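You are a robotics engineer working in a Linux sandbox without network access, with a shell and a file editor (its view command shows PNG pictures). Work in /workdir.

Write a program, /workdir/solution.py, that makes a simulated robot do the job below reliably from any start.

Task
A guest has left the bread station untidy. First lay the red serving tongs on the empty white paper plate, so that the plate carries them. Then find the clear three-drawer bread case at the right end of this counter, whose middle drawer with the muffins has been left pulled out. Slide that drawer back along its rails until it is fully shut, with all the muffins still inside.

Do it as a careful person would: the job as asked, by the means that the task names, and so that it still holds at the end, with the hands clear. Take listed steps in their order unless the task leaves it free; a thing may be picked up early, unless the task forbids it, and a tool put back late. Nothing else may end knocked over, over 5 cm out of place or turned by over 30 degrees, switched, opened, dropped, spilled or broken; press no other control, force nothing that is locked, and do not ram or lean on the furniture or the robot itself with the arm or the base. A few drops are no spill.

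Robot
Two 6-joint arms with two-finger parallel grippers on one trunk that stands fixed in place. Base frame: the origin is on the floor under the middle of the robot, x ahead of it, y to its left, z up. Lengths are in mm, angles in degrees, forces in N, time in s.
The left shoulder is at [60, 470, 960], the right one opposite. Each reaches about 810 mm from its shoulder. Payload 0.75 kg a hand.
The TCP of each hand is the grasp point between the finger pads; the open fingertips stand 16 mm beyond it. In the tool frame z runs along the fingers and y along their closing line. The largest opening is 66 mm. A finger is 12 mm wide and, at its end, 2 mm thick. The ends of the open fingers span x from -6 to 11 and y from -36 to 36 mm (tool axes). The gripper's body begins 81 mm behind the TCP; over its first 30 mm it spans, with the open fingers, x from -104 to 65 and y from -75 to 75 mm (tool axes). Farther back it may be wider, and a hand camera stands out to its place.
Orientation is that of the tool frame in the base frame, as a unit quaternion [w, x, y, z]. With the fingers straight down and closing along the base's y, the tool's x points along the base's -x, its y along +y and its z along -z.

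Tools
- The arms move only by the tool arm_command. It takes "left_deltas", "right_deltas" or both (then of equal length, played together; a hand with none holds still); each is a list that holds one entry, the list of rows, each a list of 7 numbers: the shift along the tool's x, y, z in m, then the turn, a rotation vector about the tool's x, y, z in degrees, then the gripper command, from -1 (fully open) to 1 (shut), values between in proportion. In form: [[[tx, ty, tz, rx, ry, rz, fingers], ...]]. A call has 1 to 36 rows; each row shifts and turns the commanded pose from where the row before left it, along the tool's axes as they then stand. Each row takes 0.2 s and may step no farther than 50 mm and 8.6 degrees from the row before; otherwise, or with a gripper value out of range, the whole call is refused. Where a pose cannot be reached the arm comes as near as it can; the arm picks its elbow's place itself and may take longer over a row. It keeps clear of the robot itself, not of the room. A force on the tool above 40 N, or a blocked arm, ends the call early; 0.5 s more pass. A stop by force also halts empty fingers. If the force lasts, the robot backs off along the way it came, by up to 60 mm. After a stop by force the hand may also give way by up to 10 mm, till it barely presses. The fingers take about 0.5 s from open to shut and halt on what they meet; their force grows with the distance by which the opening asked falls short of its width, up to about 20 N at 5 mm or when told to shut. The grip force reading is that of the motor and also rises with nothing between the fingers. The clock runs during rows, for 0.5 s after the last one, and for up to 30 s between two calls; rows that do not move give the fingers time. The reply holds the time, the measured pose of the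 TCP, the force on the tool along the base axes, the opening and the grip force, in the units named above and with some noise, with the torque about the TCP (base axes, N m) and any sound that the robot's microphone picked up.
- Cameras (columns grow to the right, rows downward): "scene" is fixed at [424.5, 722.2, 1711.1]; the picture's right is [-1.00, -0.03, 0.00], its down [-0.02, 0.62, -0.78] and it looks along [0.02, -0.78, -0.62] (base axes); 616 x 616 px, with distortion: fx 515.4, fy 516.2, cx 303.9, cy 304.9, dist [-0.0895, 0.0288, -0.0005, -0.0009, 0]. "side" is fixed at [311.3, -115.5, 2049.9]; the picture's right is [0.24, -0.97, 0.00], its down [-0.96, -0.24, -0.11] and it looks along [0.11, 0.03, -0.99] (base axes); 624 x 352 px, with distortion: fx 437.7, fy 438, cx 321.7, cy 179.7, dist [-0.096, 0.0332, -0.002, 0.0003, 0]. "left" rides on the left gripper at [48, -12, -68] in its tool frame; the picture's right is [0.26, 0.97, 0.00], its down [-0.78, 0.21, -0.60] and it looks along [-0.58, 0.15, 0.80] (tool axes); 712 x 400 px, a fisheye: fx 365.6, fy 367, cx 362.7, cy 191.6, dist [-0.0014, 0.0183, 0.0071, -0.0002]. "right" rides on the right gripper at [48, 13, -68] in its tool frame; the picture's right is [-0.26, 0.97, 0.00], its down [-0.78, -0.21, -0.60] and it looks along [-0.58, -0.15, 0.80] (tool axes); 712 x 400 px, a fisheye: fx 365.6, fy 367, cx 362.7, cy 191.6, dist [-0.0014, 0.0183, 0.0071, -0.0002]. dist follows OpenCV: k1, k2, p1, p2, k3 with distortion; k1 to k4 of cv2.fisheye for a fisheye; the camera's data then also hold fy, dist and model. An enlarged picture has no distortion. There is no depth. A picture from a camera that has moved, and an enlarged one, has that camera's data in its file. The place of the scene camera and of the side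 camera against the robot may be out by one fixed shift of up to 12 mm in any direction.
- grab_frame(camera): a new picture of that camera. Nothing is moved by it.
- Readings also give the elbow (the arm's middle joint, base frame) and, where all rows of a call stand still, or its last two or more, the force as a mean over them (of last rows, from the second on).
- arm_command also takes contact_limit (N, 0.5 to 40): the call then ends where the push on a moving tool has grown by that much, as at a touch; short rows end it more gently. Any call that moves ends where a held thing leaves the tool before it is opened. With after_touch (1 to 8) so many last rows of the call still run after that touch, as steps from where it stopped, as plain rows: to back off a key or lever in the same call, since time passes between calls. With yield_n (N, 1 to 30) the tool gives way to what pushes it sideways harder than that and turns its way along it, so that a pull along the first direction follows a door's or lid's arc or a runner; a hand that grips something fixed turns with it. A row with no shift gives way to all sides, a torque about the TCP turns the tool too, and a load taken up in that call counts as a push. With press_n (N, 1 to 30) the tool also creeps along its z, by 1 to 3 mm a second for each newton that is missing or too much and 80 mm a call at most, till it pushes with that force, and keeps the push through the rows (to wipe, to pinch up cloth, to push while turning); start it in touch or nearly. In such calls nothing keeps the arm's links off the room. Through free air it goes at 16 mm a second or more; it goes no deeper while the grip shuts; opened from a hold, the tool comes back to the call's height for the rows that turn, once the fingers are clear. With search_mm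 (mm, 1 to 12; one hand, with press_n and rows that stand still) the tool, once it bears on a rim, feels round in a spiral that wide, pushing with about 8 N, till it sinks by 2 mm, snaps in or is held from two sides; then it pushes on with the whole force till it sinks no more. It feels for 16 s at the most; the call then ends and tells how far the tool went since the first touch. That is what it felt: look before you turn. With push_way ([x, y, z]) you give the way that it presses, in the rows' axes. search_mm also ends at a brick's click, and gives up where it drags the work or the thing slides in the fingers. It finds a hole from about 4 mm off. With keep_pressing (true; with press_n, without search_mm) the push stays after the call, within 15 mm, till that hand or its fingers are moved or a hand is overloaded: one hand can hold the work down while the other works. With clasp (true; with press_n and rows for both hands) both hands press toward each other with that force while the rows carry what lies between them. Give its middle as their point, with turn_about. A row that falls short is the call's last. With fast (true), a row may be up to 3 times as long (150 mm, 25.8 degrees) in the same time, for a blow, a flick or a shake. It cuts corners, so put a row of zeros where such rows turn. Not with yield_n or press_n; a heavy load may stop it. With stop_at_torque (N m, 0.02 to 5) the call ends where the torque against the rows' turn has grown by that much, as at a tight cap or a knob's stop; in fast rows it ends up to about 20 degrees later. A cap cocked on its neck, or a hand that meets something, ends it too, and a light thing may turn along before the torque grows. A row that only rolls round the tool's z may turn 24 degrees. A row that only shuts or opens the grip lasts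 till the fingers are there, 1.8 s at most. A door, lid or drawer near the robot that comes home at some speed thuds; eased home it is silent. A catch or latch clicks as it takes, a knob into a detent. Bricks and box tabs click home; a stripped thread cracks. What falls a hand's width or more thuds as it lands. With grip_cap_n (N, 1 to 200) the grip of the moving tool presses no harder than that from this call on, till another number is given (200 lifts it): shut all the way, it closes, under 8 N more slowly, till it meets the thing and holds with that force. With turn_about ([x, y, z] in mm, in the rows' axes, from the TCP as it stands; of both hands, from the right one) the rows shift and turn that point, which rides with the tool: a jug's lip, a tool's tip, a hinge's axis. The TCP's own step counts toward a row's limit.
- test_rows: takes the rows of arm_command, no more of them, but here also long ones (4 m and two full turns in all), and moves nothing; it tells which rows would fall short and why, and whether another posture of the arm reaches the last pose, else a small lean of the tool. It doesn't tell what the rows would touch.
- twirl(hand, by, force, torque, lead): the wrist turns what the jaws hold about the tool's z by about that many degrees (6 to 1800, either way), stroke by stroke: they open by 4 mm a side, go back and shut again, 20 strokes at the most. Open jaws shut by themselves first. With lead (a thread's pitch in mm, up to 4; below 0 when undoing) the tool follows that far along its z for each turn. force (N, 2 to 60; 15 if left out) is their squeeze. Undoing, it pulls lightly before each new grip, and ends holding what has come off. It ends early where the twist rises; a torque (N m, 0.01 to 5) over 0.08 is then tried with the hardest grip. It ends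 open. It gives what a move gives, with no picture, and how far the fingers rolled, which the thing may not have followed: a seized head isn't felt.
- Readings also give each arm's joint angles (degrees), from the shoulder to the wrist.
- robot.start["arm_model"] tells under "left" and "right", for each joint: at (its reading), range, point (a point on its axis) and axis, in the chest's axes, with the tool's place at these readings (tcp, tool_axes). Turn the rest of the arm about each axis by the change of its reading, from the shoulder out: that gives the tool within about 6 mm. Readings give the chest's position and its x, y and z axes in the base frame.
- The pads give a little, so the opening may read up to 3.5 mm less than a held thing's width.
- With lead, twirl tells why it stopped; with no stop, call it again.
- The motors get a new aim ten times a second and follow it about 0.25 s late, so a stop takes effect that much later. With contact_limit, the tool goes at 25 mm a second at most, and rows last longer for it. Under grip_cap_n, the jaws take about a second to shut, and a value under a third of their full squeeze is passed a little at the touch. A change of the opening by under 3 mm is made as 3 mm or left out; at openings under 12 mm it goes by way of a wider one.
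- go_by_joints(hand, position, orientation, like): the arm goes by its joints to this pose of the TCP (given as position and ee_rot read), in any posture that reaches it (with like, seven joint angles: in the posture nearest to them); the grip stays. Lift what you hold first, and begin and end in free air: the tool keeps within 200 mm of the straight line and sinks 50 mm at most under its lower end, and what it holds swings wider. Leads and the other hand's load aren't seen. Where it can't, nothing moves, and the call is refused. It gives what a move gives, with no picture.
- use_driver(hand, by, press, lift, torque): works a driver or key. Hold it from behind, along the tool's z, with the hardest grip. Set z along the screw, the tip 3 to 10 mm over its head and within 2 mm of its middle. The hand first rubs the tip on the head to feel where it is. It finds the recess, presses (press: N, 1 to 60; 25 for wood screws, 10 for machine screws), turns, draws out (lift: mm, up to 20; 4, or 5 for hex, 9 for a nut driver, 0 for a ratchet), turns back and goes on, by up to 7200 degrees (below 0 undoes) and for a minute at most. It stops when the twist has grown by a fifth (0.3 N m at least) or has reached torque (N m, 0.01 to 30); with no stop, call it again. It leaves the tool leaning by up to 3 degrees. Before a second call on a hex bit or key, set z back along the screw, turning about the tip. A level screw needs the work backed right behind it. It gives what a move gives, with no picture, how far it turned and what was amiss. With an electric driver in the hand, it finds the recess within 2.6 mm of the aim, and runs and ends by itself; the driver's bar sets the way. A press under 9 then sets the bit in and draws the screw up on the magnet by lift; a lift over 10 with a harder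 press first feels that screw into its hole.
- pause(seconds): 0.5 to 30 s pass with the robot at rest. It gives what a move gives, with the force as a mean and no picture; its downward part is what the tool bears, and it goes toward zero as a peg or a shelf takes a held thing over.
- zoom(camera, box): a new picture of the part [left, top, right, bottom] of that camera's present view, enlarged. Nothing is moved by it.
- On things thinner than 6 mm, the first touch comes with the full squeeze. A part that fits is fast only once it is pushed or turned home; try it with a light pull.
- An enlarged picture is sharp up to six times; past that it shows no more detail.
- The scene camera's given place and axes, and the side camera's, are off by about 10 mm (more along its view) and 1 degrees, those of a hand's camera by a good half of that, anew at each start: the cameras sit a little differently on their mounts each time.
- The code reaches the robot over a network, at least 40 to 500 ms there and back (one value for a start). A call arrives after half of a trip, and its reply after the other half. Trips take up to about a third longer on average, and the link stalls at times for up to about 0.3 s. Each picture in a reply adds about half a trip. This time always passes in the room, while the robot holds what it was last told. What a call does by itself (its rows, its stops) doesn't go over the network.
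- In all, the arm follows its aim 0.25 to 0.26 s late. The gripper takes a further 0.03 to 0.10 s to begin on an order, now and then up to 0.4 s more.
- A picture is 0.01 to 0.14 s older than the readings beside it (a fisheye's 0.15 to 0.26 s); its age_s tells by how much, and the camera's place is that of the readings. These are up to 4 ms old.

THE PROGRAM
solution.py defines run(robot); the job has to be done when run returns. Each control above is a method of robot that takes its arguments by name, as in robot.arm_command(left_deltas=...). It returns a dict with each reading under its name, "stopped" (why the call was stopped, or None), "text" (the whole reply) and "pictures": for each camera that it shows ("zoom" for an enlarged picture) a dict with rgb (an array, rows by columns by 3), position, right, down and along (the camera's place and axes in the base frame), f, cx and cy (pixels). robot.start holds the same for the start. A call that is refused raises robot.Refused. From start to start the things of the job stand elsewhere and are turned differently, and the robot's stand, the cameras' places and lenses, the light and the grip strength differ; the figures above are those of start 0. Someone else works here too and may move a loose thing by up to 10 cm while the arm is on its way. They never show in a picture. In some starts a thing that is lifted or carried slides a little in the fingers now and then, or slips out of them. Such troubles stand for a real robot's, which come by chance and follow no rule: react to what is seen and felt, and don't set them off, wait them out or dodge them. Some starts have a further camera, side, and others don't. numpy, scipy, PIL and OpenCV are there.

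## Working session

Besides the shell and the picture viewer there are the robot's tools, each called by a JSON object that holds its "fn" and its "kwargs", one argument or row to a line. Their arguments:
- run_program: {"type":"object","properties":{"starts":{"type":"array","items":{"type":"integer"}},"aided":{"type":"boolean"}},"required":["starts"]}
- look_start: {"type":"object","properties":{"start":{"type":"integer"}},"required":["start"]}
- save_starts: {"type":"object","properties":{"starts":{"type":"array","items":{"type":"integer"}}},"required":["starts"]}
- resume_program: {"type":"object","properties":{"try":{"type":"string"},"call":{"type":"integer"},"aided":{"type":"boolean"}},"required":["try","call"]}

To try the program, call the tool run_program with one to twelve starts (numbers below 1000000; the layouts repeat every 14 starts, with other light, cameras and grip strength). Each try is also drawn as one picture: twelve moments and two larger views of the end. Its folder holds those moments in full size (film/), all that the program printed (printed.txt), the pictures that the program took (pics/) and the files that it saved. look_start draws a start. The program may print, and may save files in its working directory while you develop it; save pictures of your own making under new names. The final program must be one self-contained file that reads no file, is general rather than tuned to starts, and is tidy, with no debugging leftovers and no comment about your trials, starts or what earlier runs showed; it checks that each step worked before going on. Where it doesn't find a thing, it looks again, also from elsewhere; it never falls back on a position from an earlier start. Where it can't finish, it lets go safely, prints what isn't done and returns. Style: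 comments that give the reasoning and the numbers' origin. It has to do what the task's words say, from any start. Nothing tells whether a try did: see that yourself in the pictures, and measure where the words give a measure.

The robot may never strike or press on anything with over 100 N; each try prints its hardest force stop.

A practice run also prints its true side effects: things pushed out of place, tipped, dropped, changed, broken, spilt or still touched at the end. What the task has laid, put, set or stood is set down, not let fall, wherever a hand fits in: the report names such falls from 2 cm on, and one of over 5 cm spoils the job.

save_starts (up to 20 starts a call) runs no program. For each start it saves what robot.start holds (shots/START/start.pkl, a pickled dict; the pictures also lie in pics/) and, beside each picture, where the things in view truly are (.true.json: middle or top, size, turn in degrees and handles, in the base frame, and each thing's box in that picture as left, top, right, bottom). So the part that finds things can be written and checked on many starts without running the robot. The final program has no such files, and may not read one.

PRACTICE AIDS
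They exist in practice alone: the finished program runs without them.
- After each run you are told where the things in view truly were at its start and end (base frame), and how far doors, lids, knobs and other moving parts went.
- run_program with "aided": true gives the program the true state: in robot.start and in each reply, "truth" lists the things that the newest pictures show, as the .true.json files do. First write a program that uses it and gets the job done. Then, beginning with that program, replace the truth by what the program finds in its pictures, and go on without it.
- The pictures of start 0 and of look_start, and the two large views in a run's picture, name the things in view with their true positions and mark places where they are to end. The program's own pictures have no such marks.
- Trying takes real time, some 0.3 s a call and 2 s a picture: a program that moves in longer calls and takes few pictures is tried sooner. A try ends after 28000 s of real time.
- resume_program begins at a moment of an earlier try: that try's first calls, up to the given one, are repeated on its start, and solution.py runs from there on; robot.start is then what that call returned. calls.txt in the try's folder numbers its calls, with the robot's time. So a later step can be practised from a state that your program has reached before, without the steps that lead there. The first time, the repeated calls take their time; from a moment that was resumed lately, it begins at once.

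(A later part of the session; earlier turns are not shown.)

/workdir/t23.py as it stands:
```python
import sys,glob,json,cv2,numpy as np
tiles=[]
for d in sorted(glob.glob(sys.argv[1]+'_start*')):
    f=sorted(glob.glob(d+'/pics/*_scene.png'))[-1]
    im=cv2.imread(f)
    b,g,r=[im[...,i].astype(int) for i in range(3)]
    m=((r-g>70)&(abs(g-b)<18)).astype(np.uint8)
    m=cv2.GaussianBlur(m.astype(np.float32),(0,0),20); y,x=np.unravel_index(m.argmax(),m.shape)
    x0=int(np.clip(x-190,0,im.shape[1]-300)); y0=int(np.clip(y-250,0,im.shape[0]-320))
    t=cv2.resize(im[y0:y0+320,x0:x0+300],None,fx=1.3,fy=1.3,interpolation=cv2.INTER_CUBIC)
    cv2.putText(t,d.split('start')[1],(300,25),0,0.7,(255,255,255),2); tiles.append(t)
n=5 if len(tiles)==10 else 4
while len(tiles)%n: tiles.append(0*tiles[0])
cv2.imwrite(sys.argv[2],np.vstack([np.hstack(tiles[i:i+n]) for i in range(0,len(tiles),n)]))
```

View /workdir/runs/042_start5012/film.png

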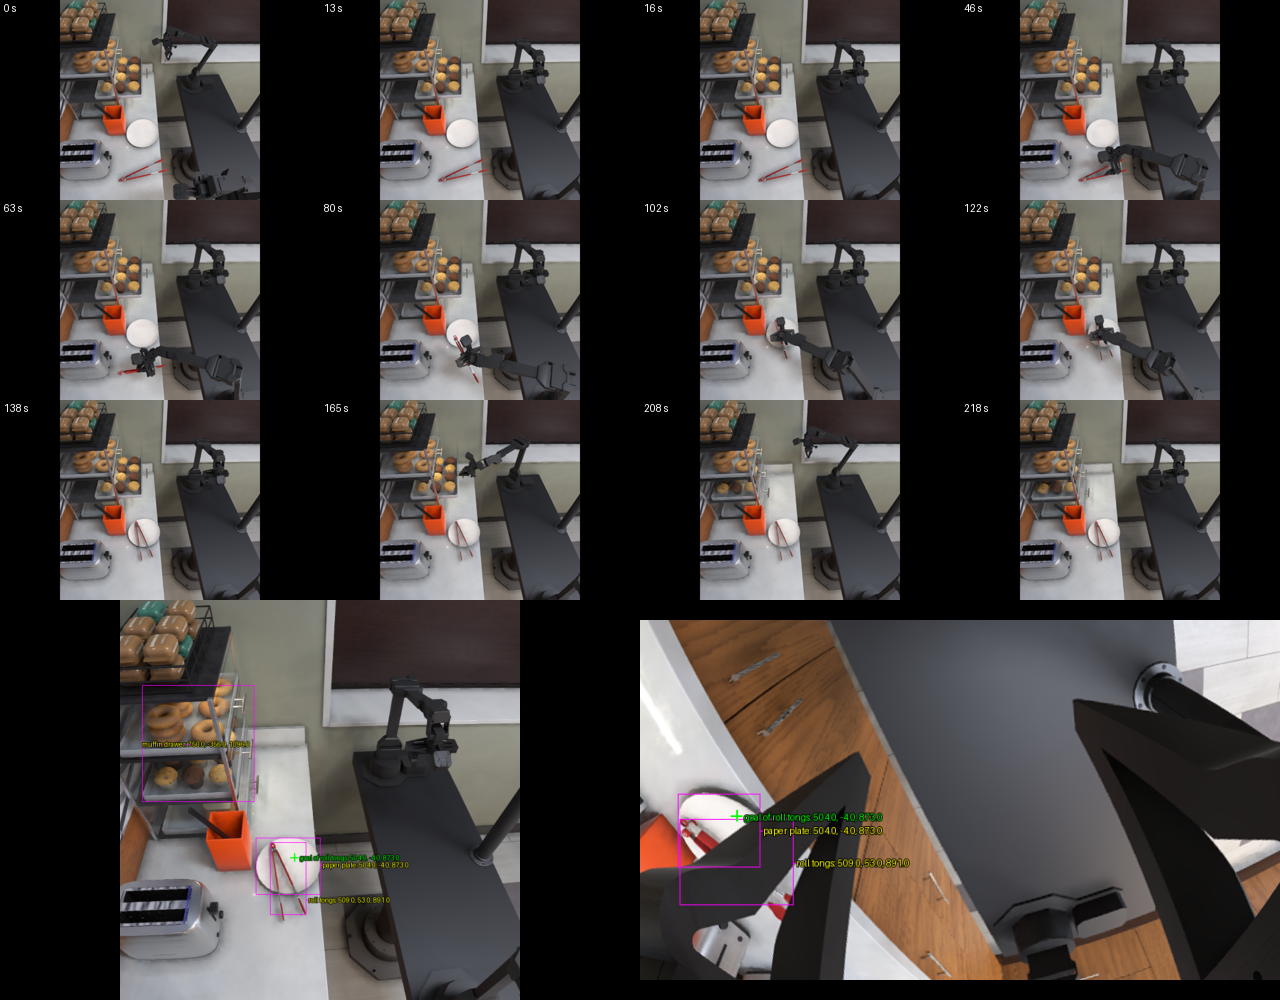

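View /workdir/runs/042_start5023/film.png

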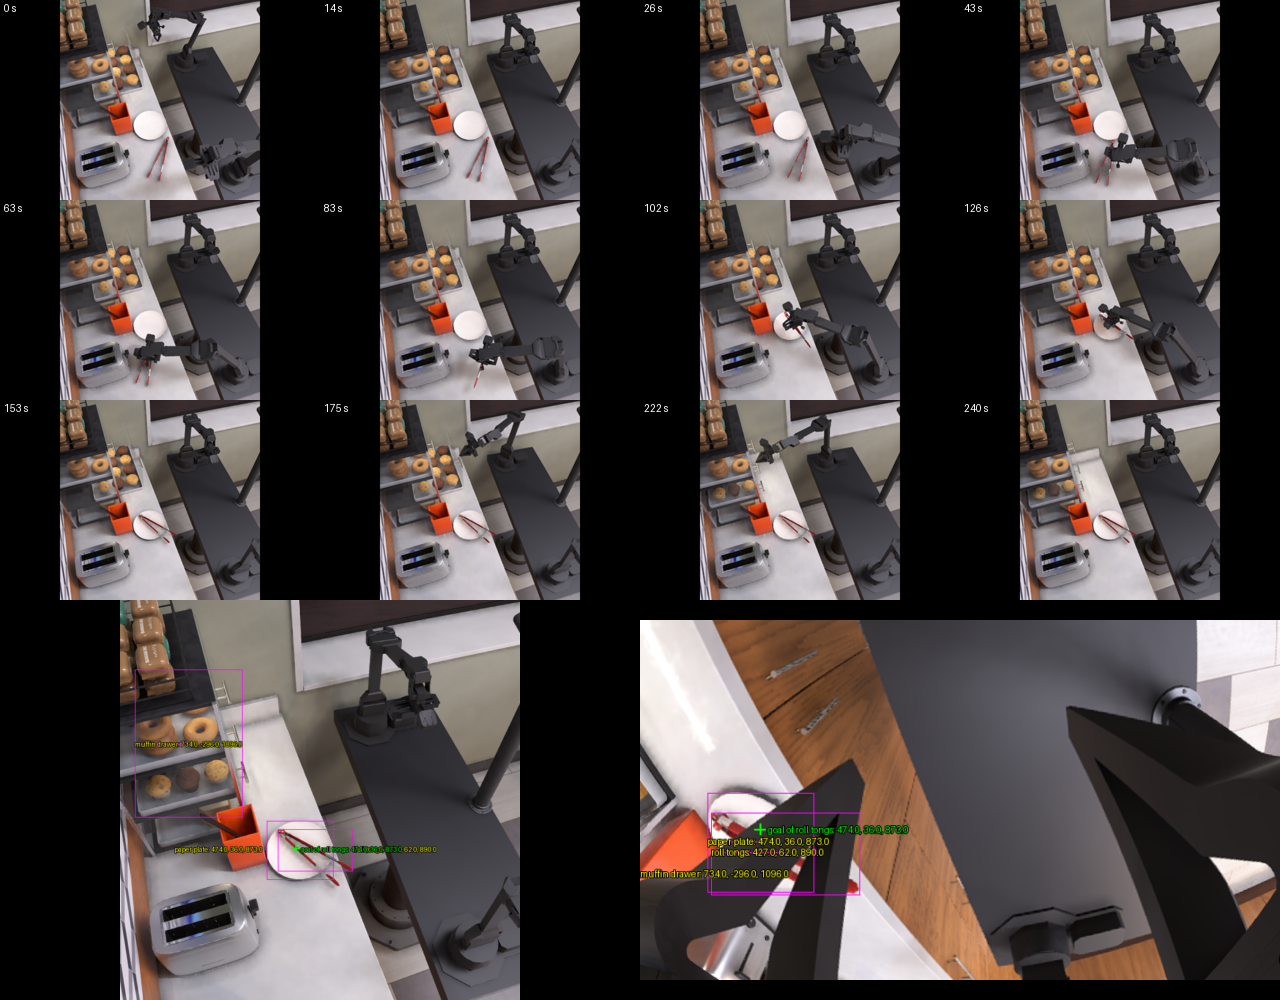

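View /workdir/v43.png

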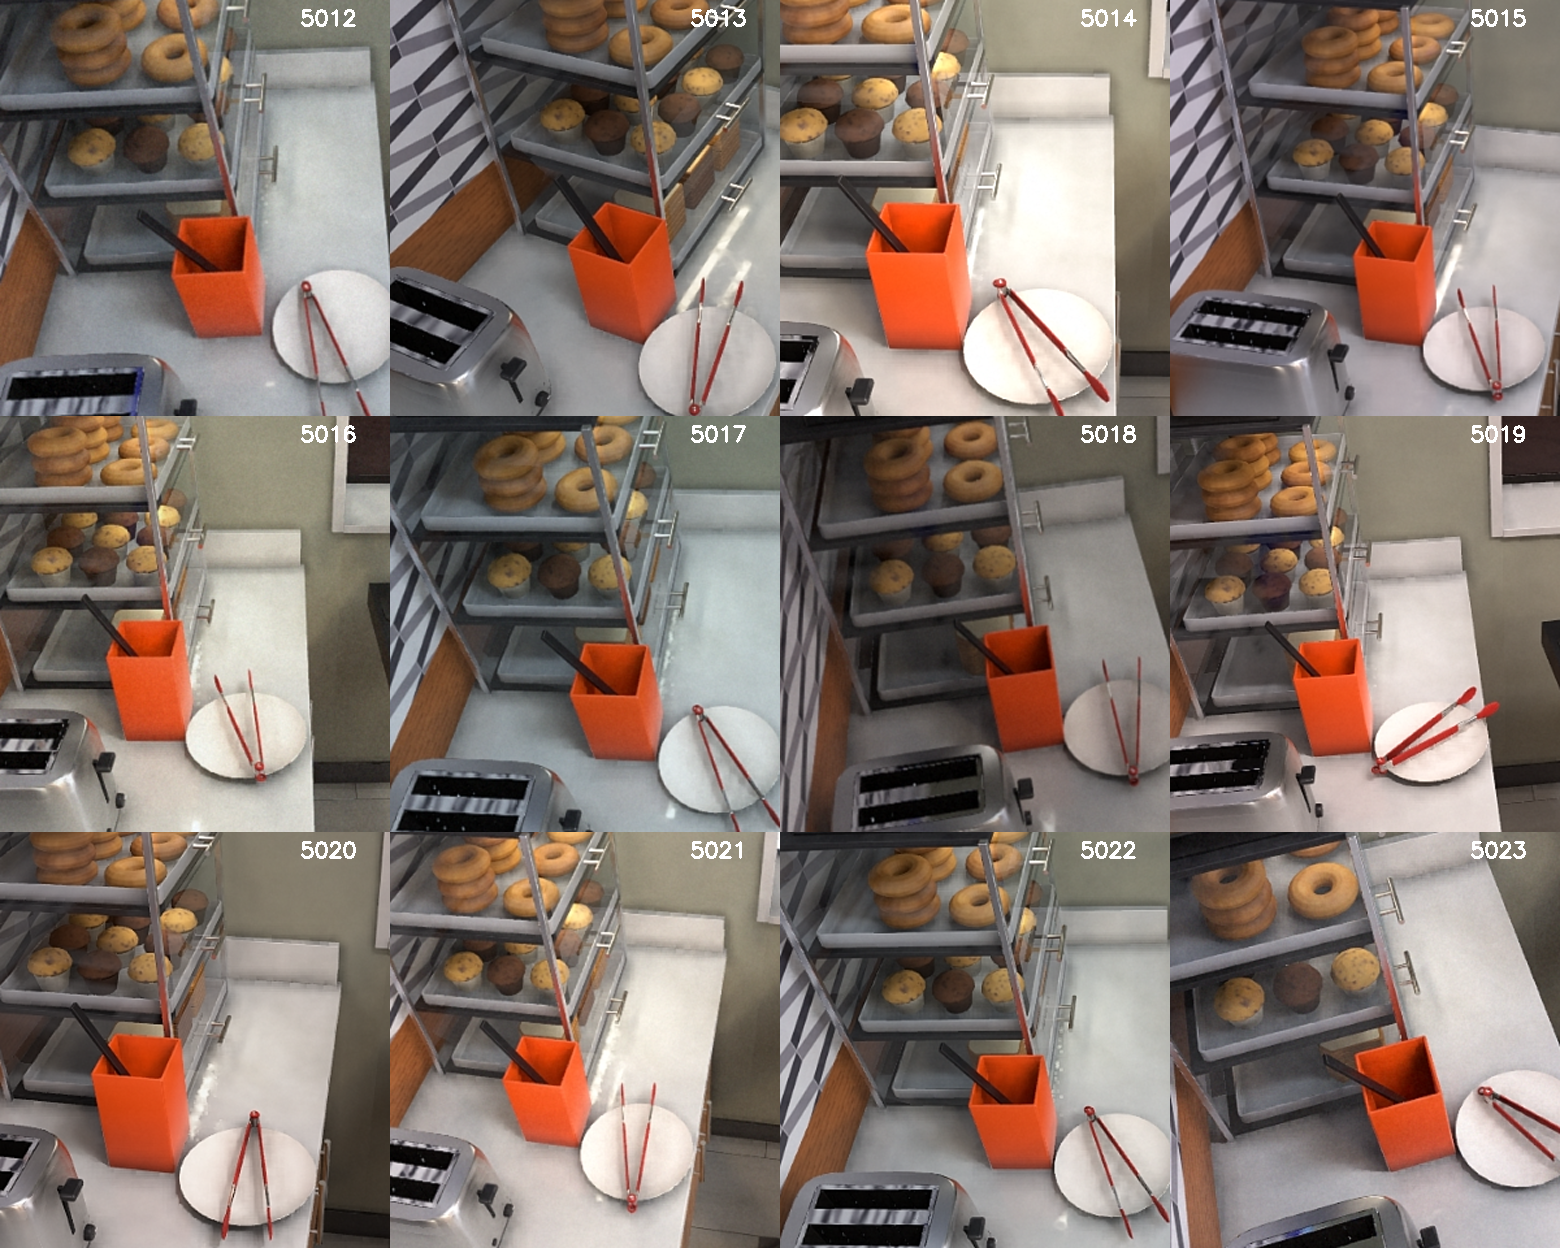

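{"fn": "run_program", "kwargs": {
  "starts": [5024,5025,5026,5027,5028,5029,5030,5031,5032,5033,5034,5035],
  "aided": false
}}

```text
start 5024: the program ran to its end; ended at 212 s after 119 calls; force stops 0; side effects: none; picture: runs/043_start5024/film.png
truly, at the start (base frame, mm): roll tongs middle [519.0, 250.0, 880.0], turned -26.0 degrees; paper plate middle [506.0, 7.0, 873.0], turned -83.0 degrees; muffin drawer middle [638.0, -329.0, 1096.0], slid to 150.0 (shut 0.0, open 230.0); muffin middle [606.0, -473.0, 1104.0], turned -5.0 degrees; muffin middle [596.0, -380.0, 1104.0], turned 19.0 degrees; muffin middle [583.0, -290.0, 1104.0], turned -176.0 degrees; muffin middle [572.0, -199.0, 1104.0], turned 141.0 degrees; muffin middle [693.0, -462.0, 1104.0], turned -108.0 degrees; muffin middle [683.0, -370.0, 1104.0], turned 93.0 degrees; muffin middle [671.0, -280.0, 1104.0], turned 80.0 degrees; bread toaster browning dial middle [635.0, 527.0, 903.0], turned to 100.0 degrees (shut 0.0, open 250.0)
truly, at the end (base frame, mm): roll tongs middle [534.0, -26.0, 892.0], turned -69.0 degrees; paper plate middle [513.0, 8.0, 873.0], turned -79.0 degrees; muffin drawer middle [787.0, -311.0, 1096.0], slid to -0.0 (shut 0.0, open 230.0)
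truly, parts that move: muffin drawer slides from 0 (shut) to 230 (open) mm: 150 at the start, -0 to 150 on the way, -0 at the end; bread toaster browning dial turns from 0 (shut) to 250 (open) degrees: 100 at the start, 100 to 100 on the way, 100 at the end; bagel toaster cancel button slides from 0 (shut) to 2 (open) mm: -0 at the start, -0 to -0 on the way, -0 at the end; bagel toaster browning dial turns from 0 (shut) to 250 (open) degrees: 100 at the start, 100 to 100 on the way, 100 at the end; bagel toaster lever slides from 0 (shut) to 76 (open) mm: -0 at the start, -0 to -0 on the way, -0 at the end; bread toaster lever slides from 0 (shut) to 76 (open) mm: -0 at the start, -0 to -0 on the way, -0 at the end; bread toaster cancel button slides from 0 (shut) to 2 (open) mm: -0 at the start, -0 to -0 on the way, -0 at the end; bagel drawer slides from 0 (shut) to 230 (open) mm: -0 at the start, -0 to -0 on the way, -0 at the end
Done: the tongs lie on the plate and the drawer is shut.

start 5025: the program ran to its end; ended at 174 s after 110 calls; force stops 0; side effects: none; picture: runs/043_start5025/film.png
truly, at the start (base frame, mm): roll tongs middle [493.0, 253.0, 880.0], turned -98.0 degrees; paper plate middle [529.0, -19.0, 873.0], turned -90.0 degrees; muffin drawer middle [619.0, -369.0, 1096.0], slid to 150.0 (shut 0.0, open 230.0); muffin middle [570.0, -508.0, 1104.0], turned -12.0 degrees; muffin middle [571.0, -414.0, 1104.0], turned 12.0 degrees; muffin middle [570.0, -323.0, 1104.0], turned 177.0 degrees; muffin middle [658.0, -508.0, 1104.0], turned -115.0 degrees; muffin middle [570.0, -232.0, 1104.0], turned 134.0 degrees; muffin middle [659.0, -415.0, 1104.0], turned 86.0 degrees; muffin middle [658.0, -324.0, 1104.0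], turned 73.0 degrees; muffin middle [658.0, -232.0, 1104.0], turned 48.0 degrees; bagel middle [730.0, -488.0, 1273.0]
truly, at the end (base frame, mm): roll tongs middle [549.0, -27.0, 894.0], turned -72.0 degrees; paper plate middle [532.0, -21.0, 873.0], turned -88.0 degrees; muffin drawer middle [769.0, -369.0, 1096.0], slid to -0.0 (shut 0.0, open 230.0)
truly, parts that move: muffin drawer slides from 0 (shut) to 230 (open) mm: 150 at the start, -0 to 150 on the way, -0 at the end; bread toaster browning dial turns from 0 (shut) to 250 (open) degrees: 100 at the start, 100 to 100 on the way, 100 at the end; bagel toaster cancel button slides from 0 (shut) to 2 (open) mm: -0 at the start, -0 to -0 on the way, -0 at the end; bagel toaster browning dial turns from 0 (shut) to 250 (open) degrees: 100 at the start, 100 to 100 on the way, 100 at the end; bread toaster lever slides from 0 (shut) to 76 (open) mm: -0 at the start, -0 to -0 on the way, -0 at the end; bagel toaster lever slides from 0 (shut) to 76 (open) mm: -0 at the start, -0 to -0 on the way, -0 at the end; bagel drawer slides from 0 (shut) to 230 (open) mm: -0 at the start, -0 to -0 on the way, -0 at the end
Done: the tongs lie on the plate and the drawer is shut.

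start 5026: the program ran to its end; ended at 204 s after 109 calls; force stops 0; side effects: none; picture: runs/043_start5026/film.png
truly, at the start (base frame, mm): roll tongs middle [520.0, 246.0, 880.0], turned -165.0 degrees; paper plate middle [516.0, -1.0, 873.0], turned -91.0 degrees; muffin drawer middle [600.0, -353.0, 1096.0], slid to 150.0 (shut 0.0, open 230.0); muffin middle [548.0, -491.0, 1104.0], turned -13.0 degrees; muffin middle [551.0, -397.0, 1104.0], turned 11.0 degrees; muffin middle [552.0, -306.0, 1104.0], turned 176.0 degrees; muffin middle [636.0, -492.0, 1104.0], turned -116.0 degrees; muffin middle [639.0, -399.0, 1104.0], turned 85.0 degrees; muffin middle [553.0, -215.0, 1104.0], turned 133.0 degrees; muffin middle [640.0, -309.0, 1104.0], turned 72.0 degrees; bagel middle [708.0, -474.0, 1273.0]; muffin middle [641.0, -216.0, 1104.0], turned 47.0 degrees; muffin middle [726.0, -493.0, 1104.0], turned -87.0 degrees; muffin middle [727.0, -401.0, 1104.0], turned 95.0 degrees; bagel middle [709.0, -356.0, 1273.0]
truly, at the end (base frame, mm): roll tongs middle [505.0, 42.0, 892.0], turned 113.0 degrees; paper plate middle [516.0, -3.0, 873.0], turned -88.0 degrees; muffin drawer middle [750.0, -356.0, 1096.0], slid to -0.0 (shut 0.0, open 230.0)
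truly, parts that move: muffin drawer slides from 0 (shut) to 230 (open) mm: 150 at the start, -0 to 150 on the way, -0 at the end; bagel toaster cancel button slides from 0 (shut) to 2 (open) mm: -0 at the start, -0 to -0 on the way, -0 at the end; bagel toaster browning dial turns from 0 (shut) to 250 (open) degrees: 100 at the start, 100 to 100 on the way, 100 at the end; bagel toaster lever slides from 0 (shut) to 76 (open) mm: -0 at the start, -0 to -0 on the way, -0 at the end; bread toaster browning dial turns from 0 (shut) to 250 (open) degrees: 100 at the start, 100 to 100 on the way, 100 at the end; bread toaster lever slides from 0 (shut) to 76 (open) mm: -0 at the start, -0 to -0 on the way, -0 at the end; bread toaster cancel button slides from 0 (shut) to 2 (open) mm: -0 at the start, -0 to -0 on the way, -0 at the end; bagel drawer slides from 0 (shut) to 230 (open) mm: -0 at the start, -0 to -0 on the way, -0 at the end
Done: the tongs lie on the plate and the drawer is shut.

start 5027: the program ran to its end; ended at 229 s after 125 calls; force stops 0; side effects: none; picture: runs/043_start5027/film.png
truly, at the start (base frame, mm): roll tongs middle [520.0, 225.0, 880.0], turned 24.0 degrees; paper plate middle [498.0, 19.0, 873.0], turned -86.0 degrees; muffin drawer middle [609.0, -325.0, 1096.0], slid to 150.0 (shut 0.0, open 230.0); muffin middle [569.0, -467.0, 1104.0], turned -9.0 degrees; muffin middle [564.0, -373.0, 1104.0], turned 16.0 degrees; muffin middle [557.0, -282.0, 1104.0], turned -180.0 degrees; muffin middle [657.0, -461.0, 1104.0], turned -111.0 degrees; muffin middle [652.0, -368.0, 1104.0], turned 90.0 degrees; muffin middle [552.0, -191.0, 1104.0], turned 137.0 degrees; muffin middle [646.0, -278.0, 1104.0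], turned 76.0 degrees; bread toaster browning dial middle [658.0, 529.0, 903.0], turned to 100.0 degrees (shut 0.0, open 250.0); bagel middle [727.0, -437.0, 1273.0]; muffin middle [640.0, -185.0, 1104.0], turned 51.0 degrees; muffin middle [746.0, -455.0, 1104.0], turned -82.0 degrees
truly, at the end (base frame, mm): roll tongs middle [521.0, 8.0, 894.0], turned -70.0 degrees; paper plate middle [505.0, 17.0, 873.0], turned -82.0 degrees; muffin drawer middle [759.0, -316.0, 1096.0], slid to -0.0 (shut 0.0, open 230.0)
truly, parts that move: muffin drawer slides from 0 (shut) to 230 (open) mm: 150 at the start, -0 to 150 on the way, -0 at the end; bread toaster browning dial turns from 0 (shut) to 250 (open) degrees: 100 at the start, 100 to 100 on the way, 100 at the end; bagel toaster browning dial turns from 0 (shut) to 250 (open) degrees: 100 at the start, 100 to 100 on the way, 100 at the end; bagel toaster lever slides from 0 (shut) to 76 (open) mm: -0 at the start, -0 to -0 on the way, -0 at the end; bagel toaster cancel button slides from 0 (shut) to 2 (open) mm: -0 at the start, -0 to -0 on the way, -0 at the end; bread toaster lever slides from 0 (shut) to 76 (open) mm: -0 at the start, -0 to -0 on the way, -0 at the end; bread toaster cancel button slides from 0 (shut) to 2 (open) mm: -0 at the start, -0 to -0 on the way, -0 at the end; bagel drawer slides from 0 (shut) to 230 (open) mm: -0 at the start, -0 to -0 on the way, -0 at the end
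Done: the tongs lie on the plate and the drawer is shut.

start 5028: the program ran to its end; ended at 191 s after 101 calls; force stops 0; side effects: none; picture: runs/043_start5028/film.png
truly, at the start (base frame, mm): roll tongs middle [591.0, 187.0, 880.0], turned 174.0 degrees; paper plate middle [564.0, 3.0, 873.0], turned -91.0 degrees; muffin drawer middle [648.0, -348.0, 1096.0], slid to 150.0 (shut 0.0, open 230.0); muffin middle [597.0, -487.0, 1104.0], turned -13.0 degrees; muffin middle [600.0, -393.0, 1104.0], turned 11.0 degrees; muffin middle [600.0, -301.0, 1104.0], turned 176.0 degrees; muffin middle [685.0, -488.0, 1104.0], turned -116.0 degrees; muffin middle [687.0, -395.0, 1104.0], turned 85.0 degrees; muffin middle [601.0, -210.0, 1104.0], turned 133.0 degrees; muffin middle [688.0, -304.0, 1104.0], turned 72.0 degrees
truly, at the end (base frame, mm): roll tongs middle [543.0, 4.0, 894.0], turned 121.0 degrees; paper plate middle [571.0, 11.0, 873.0], turned -100.0 degrees; muffin drawer middle [798.0, -351.0, 1096.0], slid to -0.0 (shut 0.0, open 230.0)
truly, parts that move: muffin drawer slides from 0 (shut) to 230 (open) mm: 150 at the start, 0 to 150 on the way, -0 at the end; bagel toaster browning dial turns from 0 (shut) to 250 (open) degrees: 100 at the start, 100 to 100 on the way, 100 at the end; bagel toaster cancel button slides from 0 (shut) to 2 (open) mm: -0 at the start, -0 to -0 on the way, -0 at the end; bagel toaster lever slides from 0 (shut) to 76 (open) mm: -0 at the start, -0 to -0 on the way, -0 at the end; bread toaster browning dial turns from 0 (shut) to 250 (open) degrees: 100 at the start, 100 to 100 on the way, 100 at the end; bread toaster cancel button slides from 0 (shut) to 2 (open) mm: -0 at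 the start, -0 to -0 on the way, -0 at the end; bread toaster lever slides from 0 (shut) to 76 (open) mm: -0 at the start, -0 to -0 on the way, -0 at the end; bread cupboard door turns from 0 (shut) to 100 (open) degrees: 0 at the start, 0 to 0 on the way, 0 at the end
Done: the tongs lie on the plate and the drawer is shut.

start 5029: the program ran to its end; ended at 202 s after 106 calls; force stops 0; side effects: none; picture: runs/043_start5029/film.png
truly, at the start (base frame, mm): roll tongs middle [453.0, 281.0, 878.0], turned -36.0 degrees; paper plate middle [460.0, -46.0, 873.0], turned -90.0 degrees; muffin drawer middle [549.0, -396.0, 1096.0], slid to 150.0 (shut 0.0, open 230.0); muffin middle [501.0, -441.0, 1104.0], turned 12.0 degrees; muffin middle [499.0, -535.0, 1104.0], turned -12.0 degrees; muffin middle [500.0, -350.0, 1104.0], turned 176.0 degrees; muffin middle [589.0, -442.0, 1104.0], turned 86.0 degrees; muffin middle [500.0, -259.0, 1104.0], turned 134.0 degrees; muffin middle [587.0, -535.0, 1104.0], turned -115.0 degrees; muffin middle [588.0, -352.0, 1104.0], turned 73.0 degrees; muffin middle [588.0, -259.0, 1104.0], turned 48.0 degrees; bagel middle [659.0, -516.0, 1273.0]; muffin middle [676.0, -443.0, 1104.0], turned 96.0 degrees; bagel middle [658.0, -398.0, 1273.0]; muffin middle [676.0, -534.0, 1104.0], turned -86.0 degrees; muffin middle [677.0, -350.0, 1104.0], turned 97.0 degrees
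truly, at the end (base frame, mm): roll tongs middle [475.0, -51.0, 894.0], turned -71.0 degrees; paper plate middle [460.0, -46.0, 873.0], turned -91.0 degrees; muffin drawer middle [699.0, -397.0, 1096.0], slid to -0.0 (shut 0.0, open 230.0)
truly, parts that move: muffin drawer slides from 0 (shut) to 230 (open) mm: 150 at the start, -0 to 150 on the way, -0 at the end; bread toaster browning dial turns from 0 (shut) to 250 (open) degrees: 100 at the start, 100 to 100 on the way, 100 at the end; bagel toaster browning dial turns from 0 (shut) to 250 (open) degrees: 100 at the start, 100 to 100 on the way, 100 at the end; bread toaster lever slides from 0 (shut) to 76 (open) mm: -0 at the start, -0 to -0 on the way, -0 at the end; bagel toaster cancel button slides from 0 (shut) to 2 (open) mm: -0 at the start, -0 to -0 on the way, -0 at the end; bread toaster cancel button slides from 0 (shut) to 2 (open) mm: -0 at the start, -0 to -0 on the way, -0 at the end; bagel toaster lever slides from 0 (shut) to 76 (open) mm: -0 at the start, -0 to -0 on the way, -0 at the end; bagel drawer slides from 0 (shut) to 230 (open) mm: -0 at the start, -0 to -0 on the way, -0 at the end
Done: the tongs lie on the plate and the drawer is shut.

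start 5030: the program ran to its end; ended at 175 s after 111 calls; force stops 0; side effects: none; picture: runs/043_start5030/film.png
truly, at the start (base frame, mm): roll tongs middle [506.0, 266.0, 880.0], turned -108.0 degrees; paper plate middle [481.0, -13.0, 873.0], turned -92.0 degrees; muffin drawer middle [557.0, -367.0, 1096.0], slid to 150.0 (shut 0.0, open 230.0); muffin middle [502.0, -504.0, 1104.0], turned -14.0 degrees; muffin middle [507.0, -410.0, 1104.0], turned 10.0 degrees; muffin middle [509.0, -319.0, 1104.0], turned 174.0 degrees; muffin middle [590.0, -507.0, 1104.0], turned -117.0 degrees; muffin middle [594.0, -414.0, 1104.0], turned 84.0 degrees; muffin middle [513.0, -228.0, 1104.0], turned 131.0 degrees; muffin middle [597.0, -324.0, 1104.0], turned 71.0 degrees; bagel middle [662.0, -490.0, 1273.0]; muffin middle [679.0, -509.0, 1104.0], turned -88.0 degrees; muffin middle [601.0, -231.0, 1104.0], turned 46.0 degrees; muffin middle [682.0, -418.0, 1104.0], turned 94.0 degrees; bagel middle [665.0, -372.0, 1273.0]; muffin middle [687.0, -326.0, 1104.0], turned 95.0 degrees
truly, at the end (base frame, mm): roll tongs middle [497.0, -37.0, 897.0], turned -79.0 degrees; paper plate middle [482.0, -16.0, 873.0], turned -92.0 degrees; muffin drawer middle [707.0, -373.0, 1096.0], slid to -0.0 (shut 0.0, open 230.0)
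truly, parts that move: muffin drawer slides from 0 (shut) to 230 (open) mm: 150 at the start, 0 to 150 on the way, -0 at the end; bread toaster browning dial turns from 0 (shut) to 250 (open) degrees: 100 at the start, 100 to 100 on the way, 100 at the end; bagel toaster browning dial turns from 0 (shut) to 250 (open) degrees: 100 at the start, 100 to 100 on the way, 100 at the end; bread toaster lever slides from 0 (shut) to 76 (open) mm: -0 at the start, -0 to -0 on the way, -0 at the end; bagel toaster lever slides from 0 (shut) to 76 (open) mm: -0 at the start, -0 to -0 on the way, -0 at the end; bagel toaster cancel button slides from 0 (shut) to 2 (open) mm: -0 at the start, -0 to -0 on the way, -0 at the end; bagel drawer slides from 0 (shut) to 230 (open) mm: -0 at the start, -0 to -0 on the way, -0 at the end
Done: the tongs lie on the plate and the drawer is shut.

start 5031: the program ran to its end; ended at 190 s after 120 calls; force stops 0; side effects: none; picture: runs/043_start5031/film.png
truly, at the start (base frame, mm): roll tongs middle [487.0, 247.0, 880.0], turned 64.0 degrees; paper plate middle [522.0, -40.0, 873.0], turned -87.0 degrees; muffin drawer middle [628.0, -386.0, 1096.0], slid to 150.0 (shut 0.0, open 230.0); muffin middle [582.0, -433.0, 1104.0], turned 15.0 degrees; muffin middle [585.0, -527.0, 1104.0], turned -10.0 degrees; muffin middle [577.0, -342.0, 1104.0], turned 179.0 degrees; muffin middle [573.0, -251.0, 1104.0], turned 136.0 degrees; muffin middle [670.0, -430.0, 1104.0], turned 89.0 degrees; muffin middle [673.0, -523.0, 1104.0], turned -112.0 degrees; muffin middle [665.0, -339.0, 1104.0], turned 75.0 degrees; muffin middle [661.0, -246.0, 1104.0], turned 50.0 degrees
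truly, at the end (base frame, mm): roll tongs middle [492.0, -36.0, 897.0], turned 122.0 degrees; paper plate middle [525.0, -39.0, 873.0], turned -89.0 degrees; muffin drawer middle [778.0, -379.0, 1096.0], slid to -0.0 (shut 0.0, open 230.0)
truly, parts that move: muffin drawer slides from 0 (shut) to 230 (open) mm: 150 at the start, -0 to 150 on the way, -0 at the end; bread toaster browning dial turns from 0 (shut) to 250 (open) degrees: 100 at the start, 100 to 100 on the way, 100 at the end; bread toaster lever slides from 0 (shut) to 76 (open) mm: -0 at the start, -0 to -0 on the way, -0 at the end; bagel toaster browning dial turns from 0 (shut) to 250 (open) degrees: 100 at the start, 100 to 100 on the way, 100 at the end; bagel toaster lever slides from 0 (shut) to 76 (open) mm: -0 at the start, -0 to -0 on the way, -0 at the end; bagel toaster cancel button slides from 0 (shut) to 2 (open) mm: -0 at the start, -0 to -0 on the way, -0 at the end; bagel drawer slides from 0 (shut) to 230 (open) mm: -0 at the start, -0 to -0 on the way, -0 at the end
Done: the tongs lie on the plate and the drawer is shut.

start 5032: the program ran to its end; ended at 216 s after 125 calls; force stops 0; side effects: none; picture: runs/043_start5032/film.png
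truly, at the start (base frame, mm): roll tongs middle [505.0, 322.0, 880.0], turned 40.0 degrees; paper plate middle [490.0, 22.0, 873.0], turned -84.0 degrees; muffin drawer middle [616.0, -317.0, 1096.0], slid to 150.0 (shut 0.0, open 230.0); muffin middle [582.0, -460.0, 1104.0], turned -6.0 degrees; muffin middle [573.0, -367.0, 1104.0], turned 18.0 degrees; muffin middle [562.0, -276.0, 1104.0], turned -177.0 degrees; muffin middle [669.0, -451.0, 1104.0], turned -109.0 degrees; muffin middle [660.0, -358.0, 1104.0], turned 92.0 degrees; muffin middle [553.0, -186.0, 1104.0], turned 140.0 degrees; muffin middle [650.0, -268.0, 1104.0], turned 79.0 degrees; bread toaster browning dial middle [628.0, 539.0, 903.0], turned to 100.0 degrees (shut 0.0, open 250.0); bread toaster cancel button middle [625.0, 599.0, 903.0], slid to -0.0 (shut 0.0, open 2.0)
truly, at the end (base frame, mm): roll tongs middle [508.0, -2.0, 897.0], turned -58.0 degrees; paper plate middle [496.0, 23.0, 873.0], turned -80.0 degrees; muffin drawer middle [765.0, -301.0, 1096.0], slid to -0.0 (shut 0.0, open 230.0)
truly, parts that move: muffin drawer slides from 0 (shut) to 230 (open) mm: 150 at the start, -0 to 150 on the way, -0 at the end; bread toaster browning dial turns from 0 (shut) to 250 (open) degrees: 100 at the start, 100 to 100 on the way, 100 at the end; bread toaster cancel button slides from 0 (shut) to 2 (open) mm: -0 at the start, -0 to -0 on the way, -0 at the end; bagel toaster browning dial turns from 0 (shut) to 250 (open) degrees: 100 at the start, 100 to 100 on the way, 100 at the end; bagel toaster lever slides from 0 (shut) to 76 (open) mm: -0 at the start, -0 to -0 on the way, -0 at the end; bread toaster lever slides from 0 (shut) to 76 (open) mm: -0 at the start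, -0 to -0 on the way, -0 at the end; bread cupboard door turns from 0 (shut) to 100 (open) degrees: 0 at the start, 0 to 0 on the way, 0 at the end; bagel toaster cancel button slides from 0 (shut) to 2 (open) mm: -0 at the start, -0 to -0 on the way, -0 at the end
Done: the tongs lie on the plate and the drawer is shut.

start 5033: the program ran to its end; ended at 341 s after 165 calls; force stops 0; side effects: none; picture: runs/043_start5033/film.png
truly, at the start (base frame, mm): roll tongs middle [512.0, -4.0, 880.0], turned 174.0 degrees; paper plate middle [492.0, -200.0, 873.0], turned -95.0 degrees; muffin drawer middle [553.0, -556.0, 1096.0], slid to 150.0 (shut 0.0, open 230.0); muffin middle [508.0, -506.0, 1104.0], turned 172.0 degrees; muffin middle [515.0, -415.0, 1104.0], turned 129.0 degrees; muffin middle [501.0, -597.0, 1104.0], turned 8.0 degrees; muffin middle [493.0, -691.0, 1104.0], turned -17.0 degrees; muffin middle [595.0, -515.0, 1104.0], turned 68.0 degrees; muffin middle [603.0, -422.0, 1104.0], turned 43.0 degrees; muffin middle [589.0, -605.0, 1104.0], turned 82.0 degrees; muffin middle [580.0, -698.0, 1104.0], turned -119.0 degrees; muffin middle [685.0, -520.0, 1104.0], turned 92.0 degrees; bagel middle [661.0, -566.0, 1273.0]; bagel middle [674.0, -445.0, 1273.0]; muffin middle [691.0, -429.0, 1104.0], turned 156.0 degrees; muffin middle [676.0, -613.0, 1104.0], turned 92.0 degrees
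truly, at the end (base frame, mm): roll tongs middle [477.0, -220.0, 897.0], turned -159.0 degrees; paper plate middle [491.0, -199.0, 873.0], turned -94.0 degrees; muffin drawer middle [702.0, -568.0, 1096.0], slid to -0.0 (shut 0.0, open 230.0)
truly, parts that move: muffin drawer slides from 0 (shut) to 230 (open) mm: 150 at the start, -0 to 150 on the way, -0 at the end; bagel toaster browning dial turns from 0 (shut) to 250 (open) degrees: 100 at the start, 100 to 100 on the way, 100 at the end; bagel toaster lever slides from 0 (shut) to 76 (open) mm: -0 at the start, -0 to -0 on the way, -0 at the end; bread toaster browning dial turns from 0 (shut) to 250 (open) degrees: 100 at the start, 100 to 100 on the way, 100 at the end; bagel toaster cancel button slides from 0 (shut) to 2 (open) mm: -0 at the start, -0 to -0 on the way, -0 at the end; bread toaster cancel button slides from 0 (shut) to 2 (open) mm: -0 at the start, -0 to -0 on the way, -0 at the end; bread toaster lever slides from 0 (shut) to 76 (open) mm: -0 at the start, -0 to -0 on the way, -0 at the end; bread cupboard door turns from 0 (shut) to 100 (open) degrees: 0 at the start, 0 to 0 on the way, 0 at the end
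Trying again: the tongs call for another grip.
Done: the tongs lie on the plate and the drawer is shut.

start 5034: the program ran to its end; ended at 228 s after 121 calls; force stops 0; side effects: none; picture: runs/043_start5034/film.png
truly, at the start (base frame, mm): roll tongs middle [502.0, 188.0, 880.0], turned 153.0 degrees; paper plate middle [488.0, -26.0, 873.0], turned -90.0 degrees; muffin drawer middle [576.0, -376.0, 1096.0], slid to 150.0 (shut 0.0, open 230.0); muffin middle [526.0, -515.0, 1104.0], turned -13.0 degrees; muffin middle [528.0, -421.0, 1104.0], turned 12.0 degrees; muffin middle [527.0, -330.0, 1104.0], turned 176.0 degrees; muffin middle [614.0, -516.0, 1104.0], turned -115.0 degrees; muffin middle [615.0, -422.0, 1104.0], turned 86.0 degrees; muffin middle [528.0, -239.0, 1104.0], turned 133.0 degrees; muffin middle [615.0, -332.0, 1104.0], turned 72.0 degrees; muffin middle [616.0, -239.0, 1104.0], turned 47.0 degrees; bagel middle [685.0, -496.0, 1273.0]; muffin middle [703.0, -515.0, 1104.0], turned -86.0 degrees; muffin middle [703.0, -424.0, 1104.0], turned 96.0 degrees; bagel middle [685.0, -378.0, 1273.0]; muffin middle [705.0, -331.0, 1104.0], turned 97.0 degrees
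truly, at the end (base frame, mm): roll tongs middle [469.0, -23.0, 894.0], turned 117.0 degrees; paper plate middle [481.0, -26.0, 873.0], turned -86.0 degrees; muffin drawer middle [726.0, -378.0, 1096.0], slid to -0.0 (shut 0.0, open 230.0)
truly, parts that move: muffin drawer slides from 0 (shut) to 230 (open) mm: 150 at the start, -0 to 150 on the way, -0 at the end; bagel toaster cancel button slides from 0 (shut) to 2 (open) mm: -0 at the start, -0 to -0 on the way, -0 at the end; bagel toaster browning dial turns from 0 (shut) to 250 (open) degrees: 100 at the start, 100 to 100 on the way, 100 at the end; bagel toaster lever slides from 0 (shut) to 76 (open) mm: -0 at the start, -0 to -0 on the way, -0 at the end; bread toaster browning dial turns from 0 (shut) to 250 (open) degrees: 100 at the start, 100 to 100 on the way, 100 at the end; bread toaster lever slides from 0 (shut) to 76 (open) mm: -0 at the start, -0 to -0 on the way, -0 at the end; bread toaster cancel button slides from 0 (shut) to 2 (open) mm: -0 at the start, -0 to -0 on the way, -0 at the end; bagel drawer slides from 0 (shut) to 230 (open) mm: -0 at the start, -0 to -0 on the way, -0 at the end
Done: the tongs lie on the plate and the drawer is shut.

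start 5035: the program ran to its end; ended at 188 s after 113 calls; force stops 0; side effects: none; picture: runs/043_start5035/film.png
truly, at the start (base frame, mm): roll tongs middle [493.0, 308.0, 880.0], turned -38.0 degrees; paper plate middle [482.0, 29.0, 873.0], turned -90.0 degrees; muffin drawer middle [570.0, -322.0, 1096.0], slid to 150.0 (shut 0.0, open 230.0); muffin middle [520.0, -460.0, 1104.0], turned -13.0 degrees; muffin middle [522.0, -366.0, 1104.0], turned 12.0 degrees; muffin middle [521.0, -275.0, 1104.0], turned 176.0 degrees; muffin middle [608.0, -461.0, 1104.0], turned -115.0 degrees; muffin middle [609.0, -368.0, 1104.0], turned 86.0 degrees; muffin middle [522.0, -184.0, 1104.0], turned 133.0 degrees; muffin middle [609.0, -277.0, 1104.0], turned 73.0 degrees; bagel middle [680.0, -441.0, 1273.0]; muffin middle [697.0, -460.0, 1104.0], turned -86.0 degrees; muffin middle [697.0, -369.0, 1104.0], turned 96.0 degrees; bagel middle [679.0, -324.0, 1273.0]; muffin middle [610.0, -184.0, 1104.0], turned 47.0 degrees; muffin middle [698.0, -276.0, 1104.0], turned 97.0 degrees
truly, at the end (base frame, mm): roll tongs middle [503.0, 6.0, 893.0], turned -73.0 degrees; paper plate middle [481.0, 29.0, 873.0], turned -90.0 degrees; muffin drawer middle [720.0, -323.0, 1096.0], slid to -0.0 (shut 0.0, open 230.0)
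truly, parts that move: muffin drawer slides from 0 (shut) to 230 (open) mm: 150 at the start, -0 to 150 on the way, -0 at the end; bread toaster browning dial turns from 0 (shut) to 250 (open) degrees: 100 at the start, 100 to 100 on the way, 100 at the end; bagel toaster browning dial turns from 0 (shut) to 250 (open) degrees: 100 at the start, 100 to 100 on the way, 100 at the end; bagel toaster lever slides from 0 (shut) to 76 (open) mm: -0 at the start, -0 to -0 on the way, -0 at the end; bread toaster lever slides from 0 (shut) to 76 (open) mm: -0 at the start, -0 to -0 on the way, -0 at the end; bagel toaster cancel button slides from 0 (shut) to 2 (open) mm: -0 at the start, -0 to -0 on the way, -0 at the end; bread toaster cancel button slides from 0 (shut) to 2 (open) mm: -0 at the start, -0 to -0 on the way, -0 at the end; bagel drawer slides from 0 (shut) to 230 (open) mm: -0 at the start, -0 to -0 on the way, -0 at the end
Done: the tongs lie on the plate and the drawer is shut.
```

```bash
cd /workdir && sed -e 's/x-190/x-120/; s/y-250/y-190/' t23.py > t52.py && python3 t52.py runs/043 v44.png && cmp solution.py runs/043_start5035/solution.py && cmp solution.py solution_042.py && echo same; grep -il thud runs/04[23]_*/calls.txt; head -5 runs/043_start5033/calls.txt; python3 - <<'E'
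import cv2,numpy as np
a=[cv2.imread(f'runs/{d}/film.png')[:600] for d in ('042_start5014','043_start5033')]
cv2.imwrite('v45.png',np.vstack(a))
E
```

```text
same
1 6.1 s arm_command
2 12.0 s arm_command
3 12.2 s grab_frame
4 12.8 s grab_frame
5 13.4 s grab_frame
```

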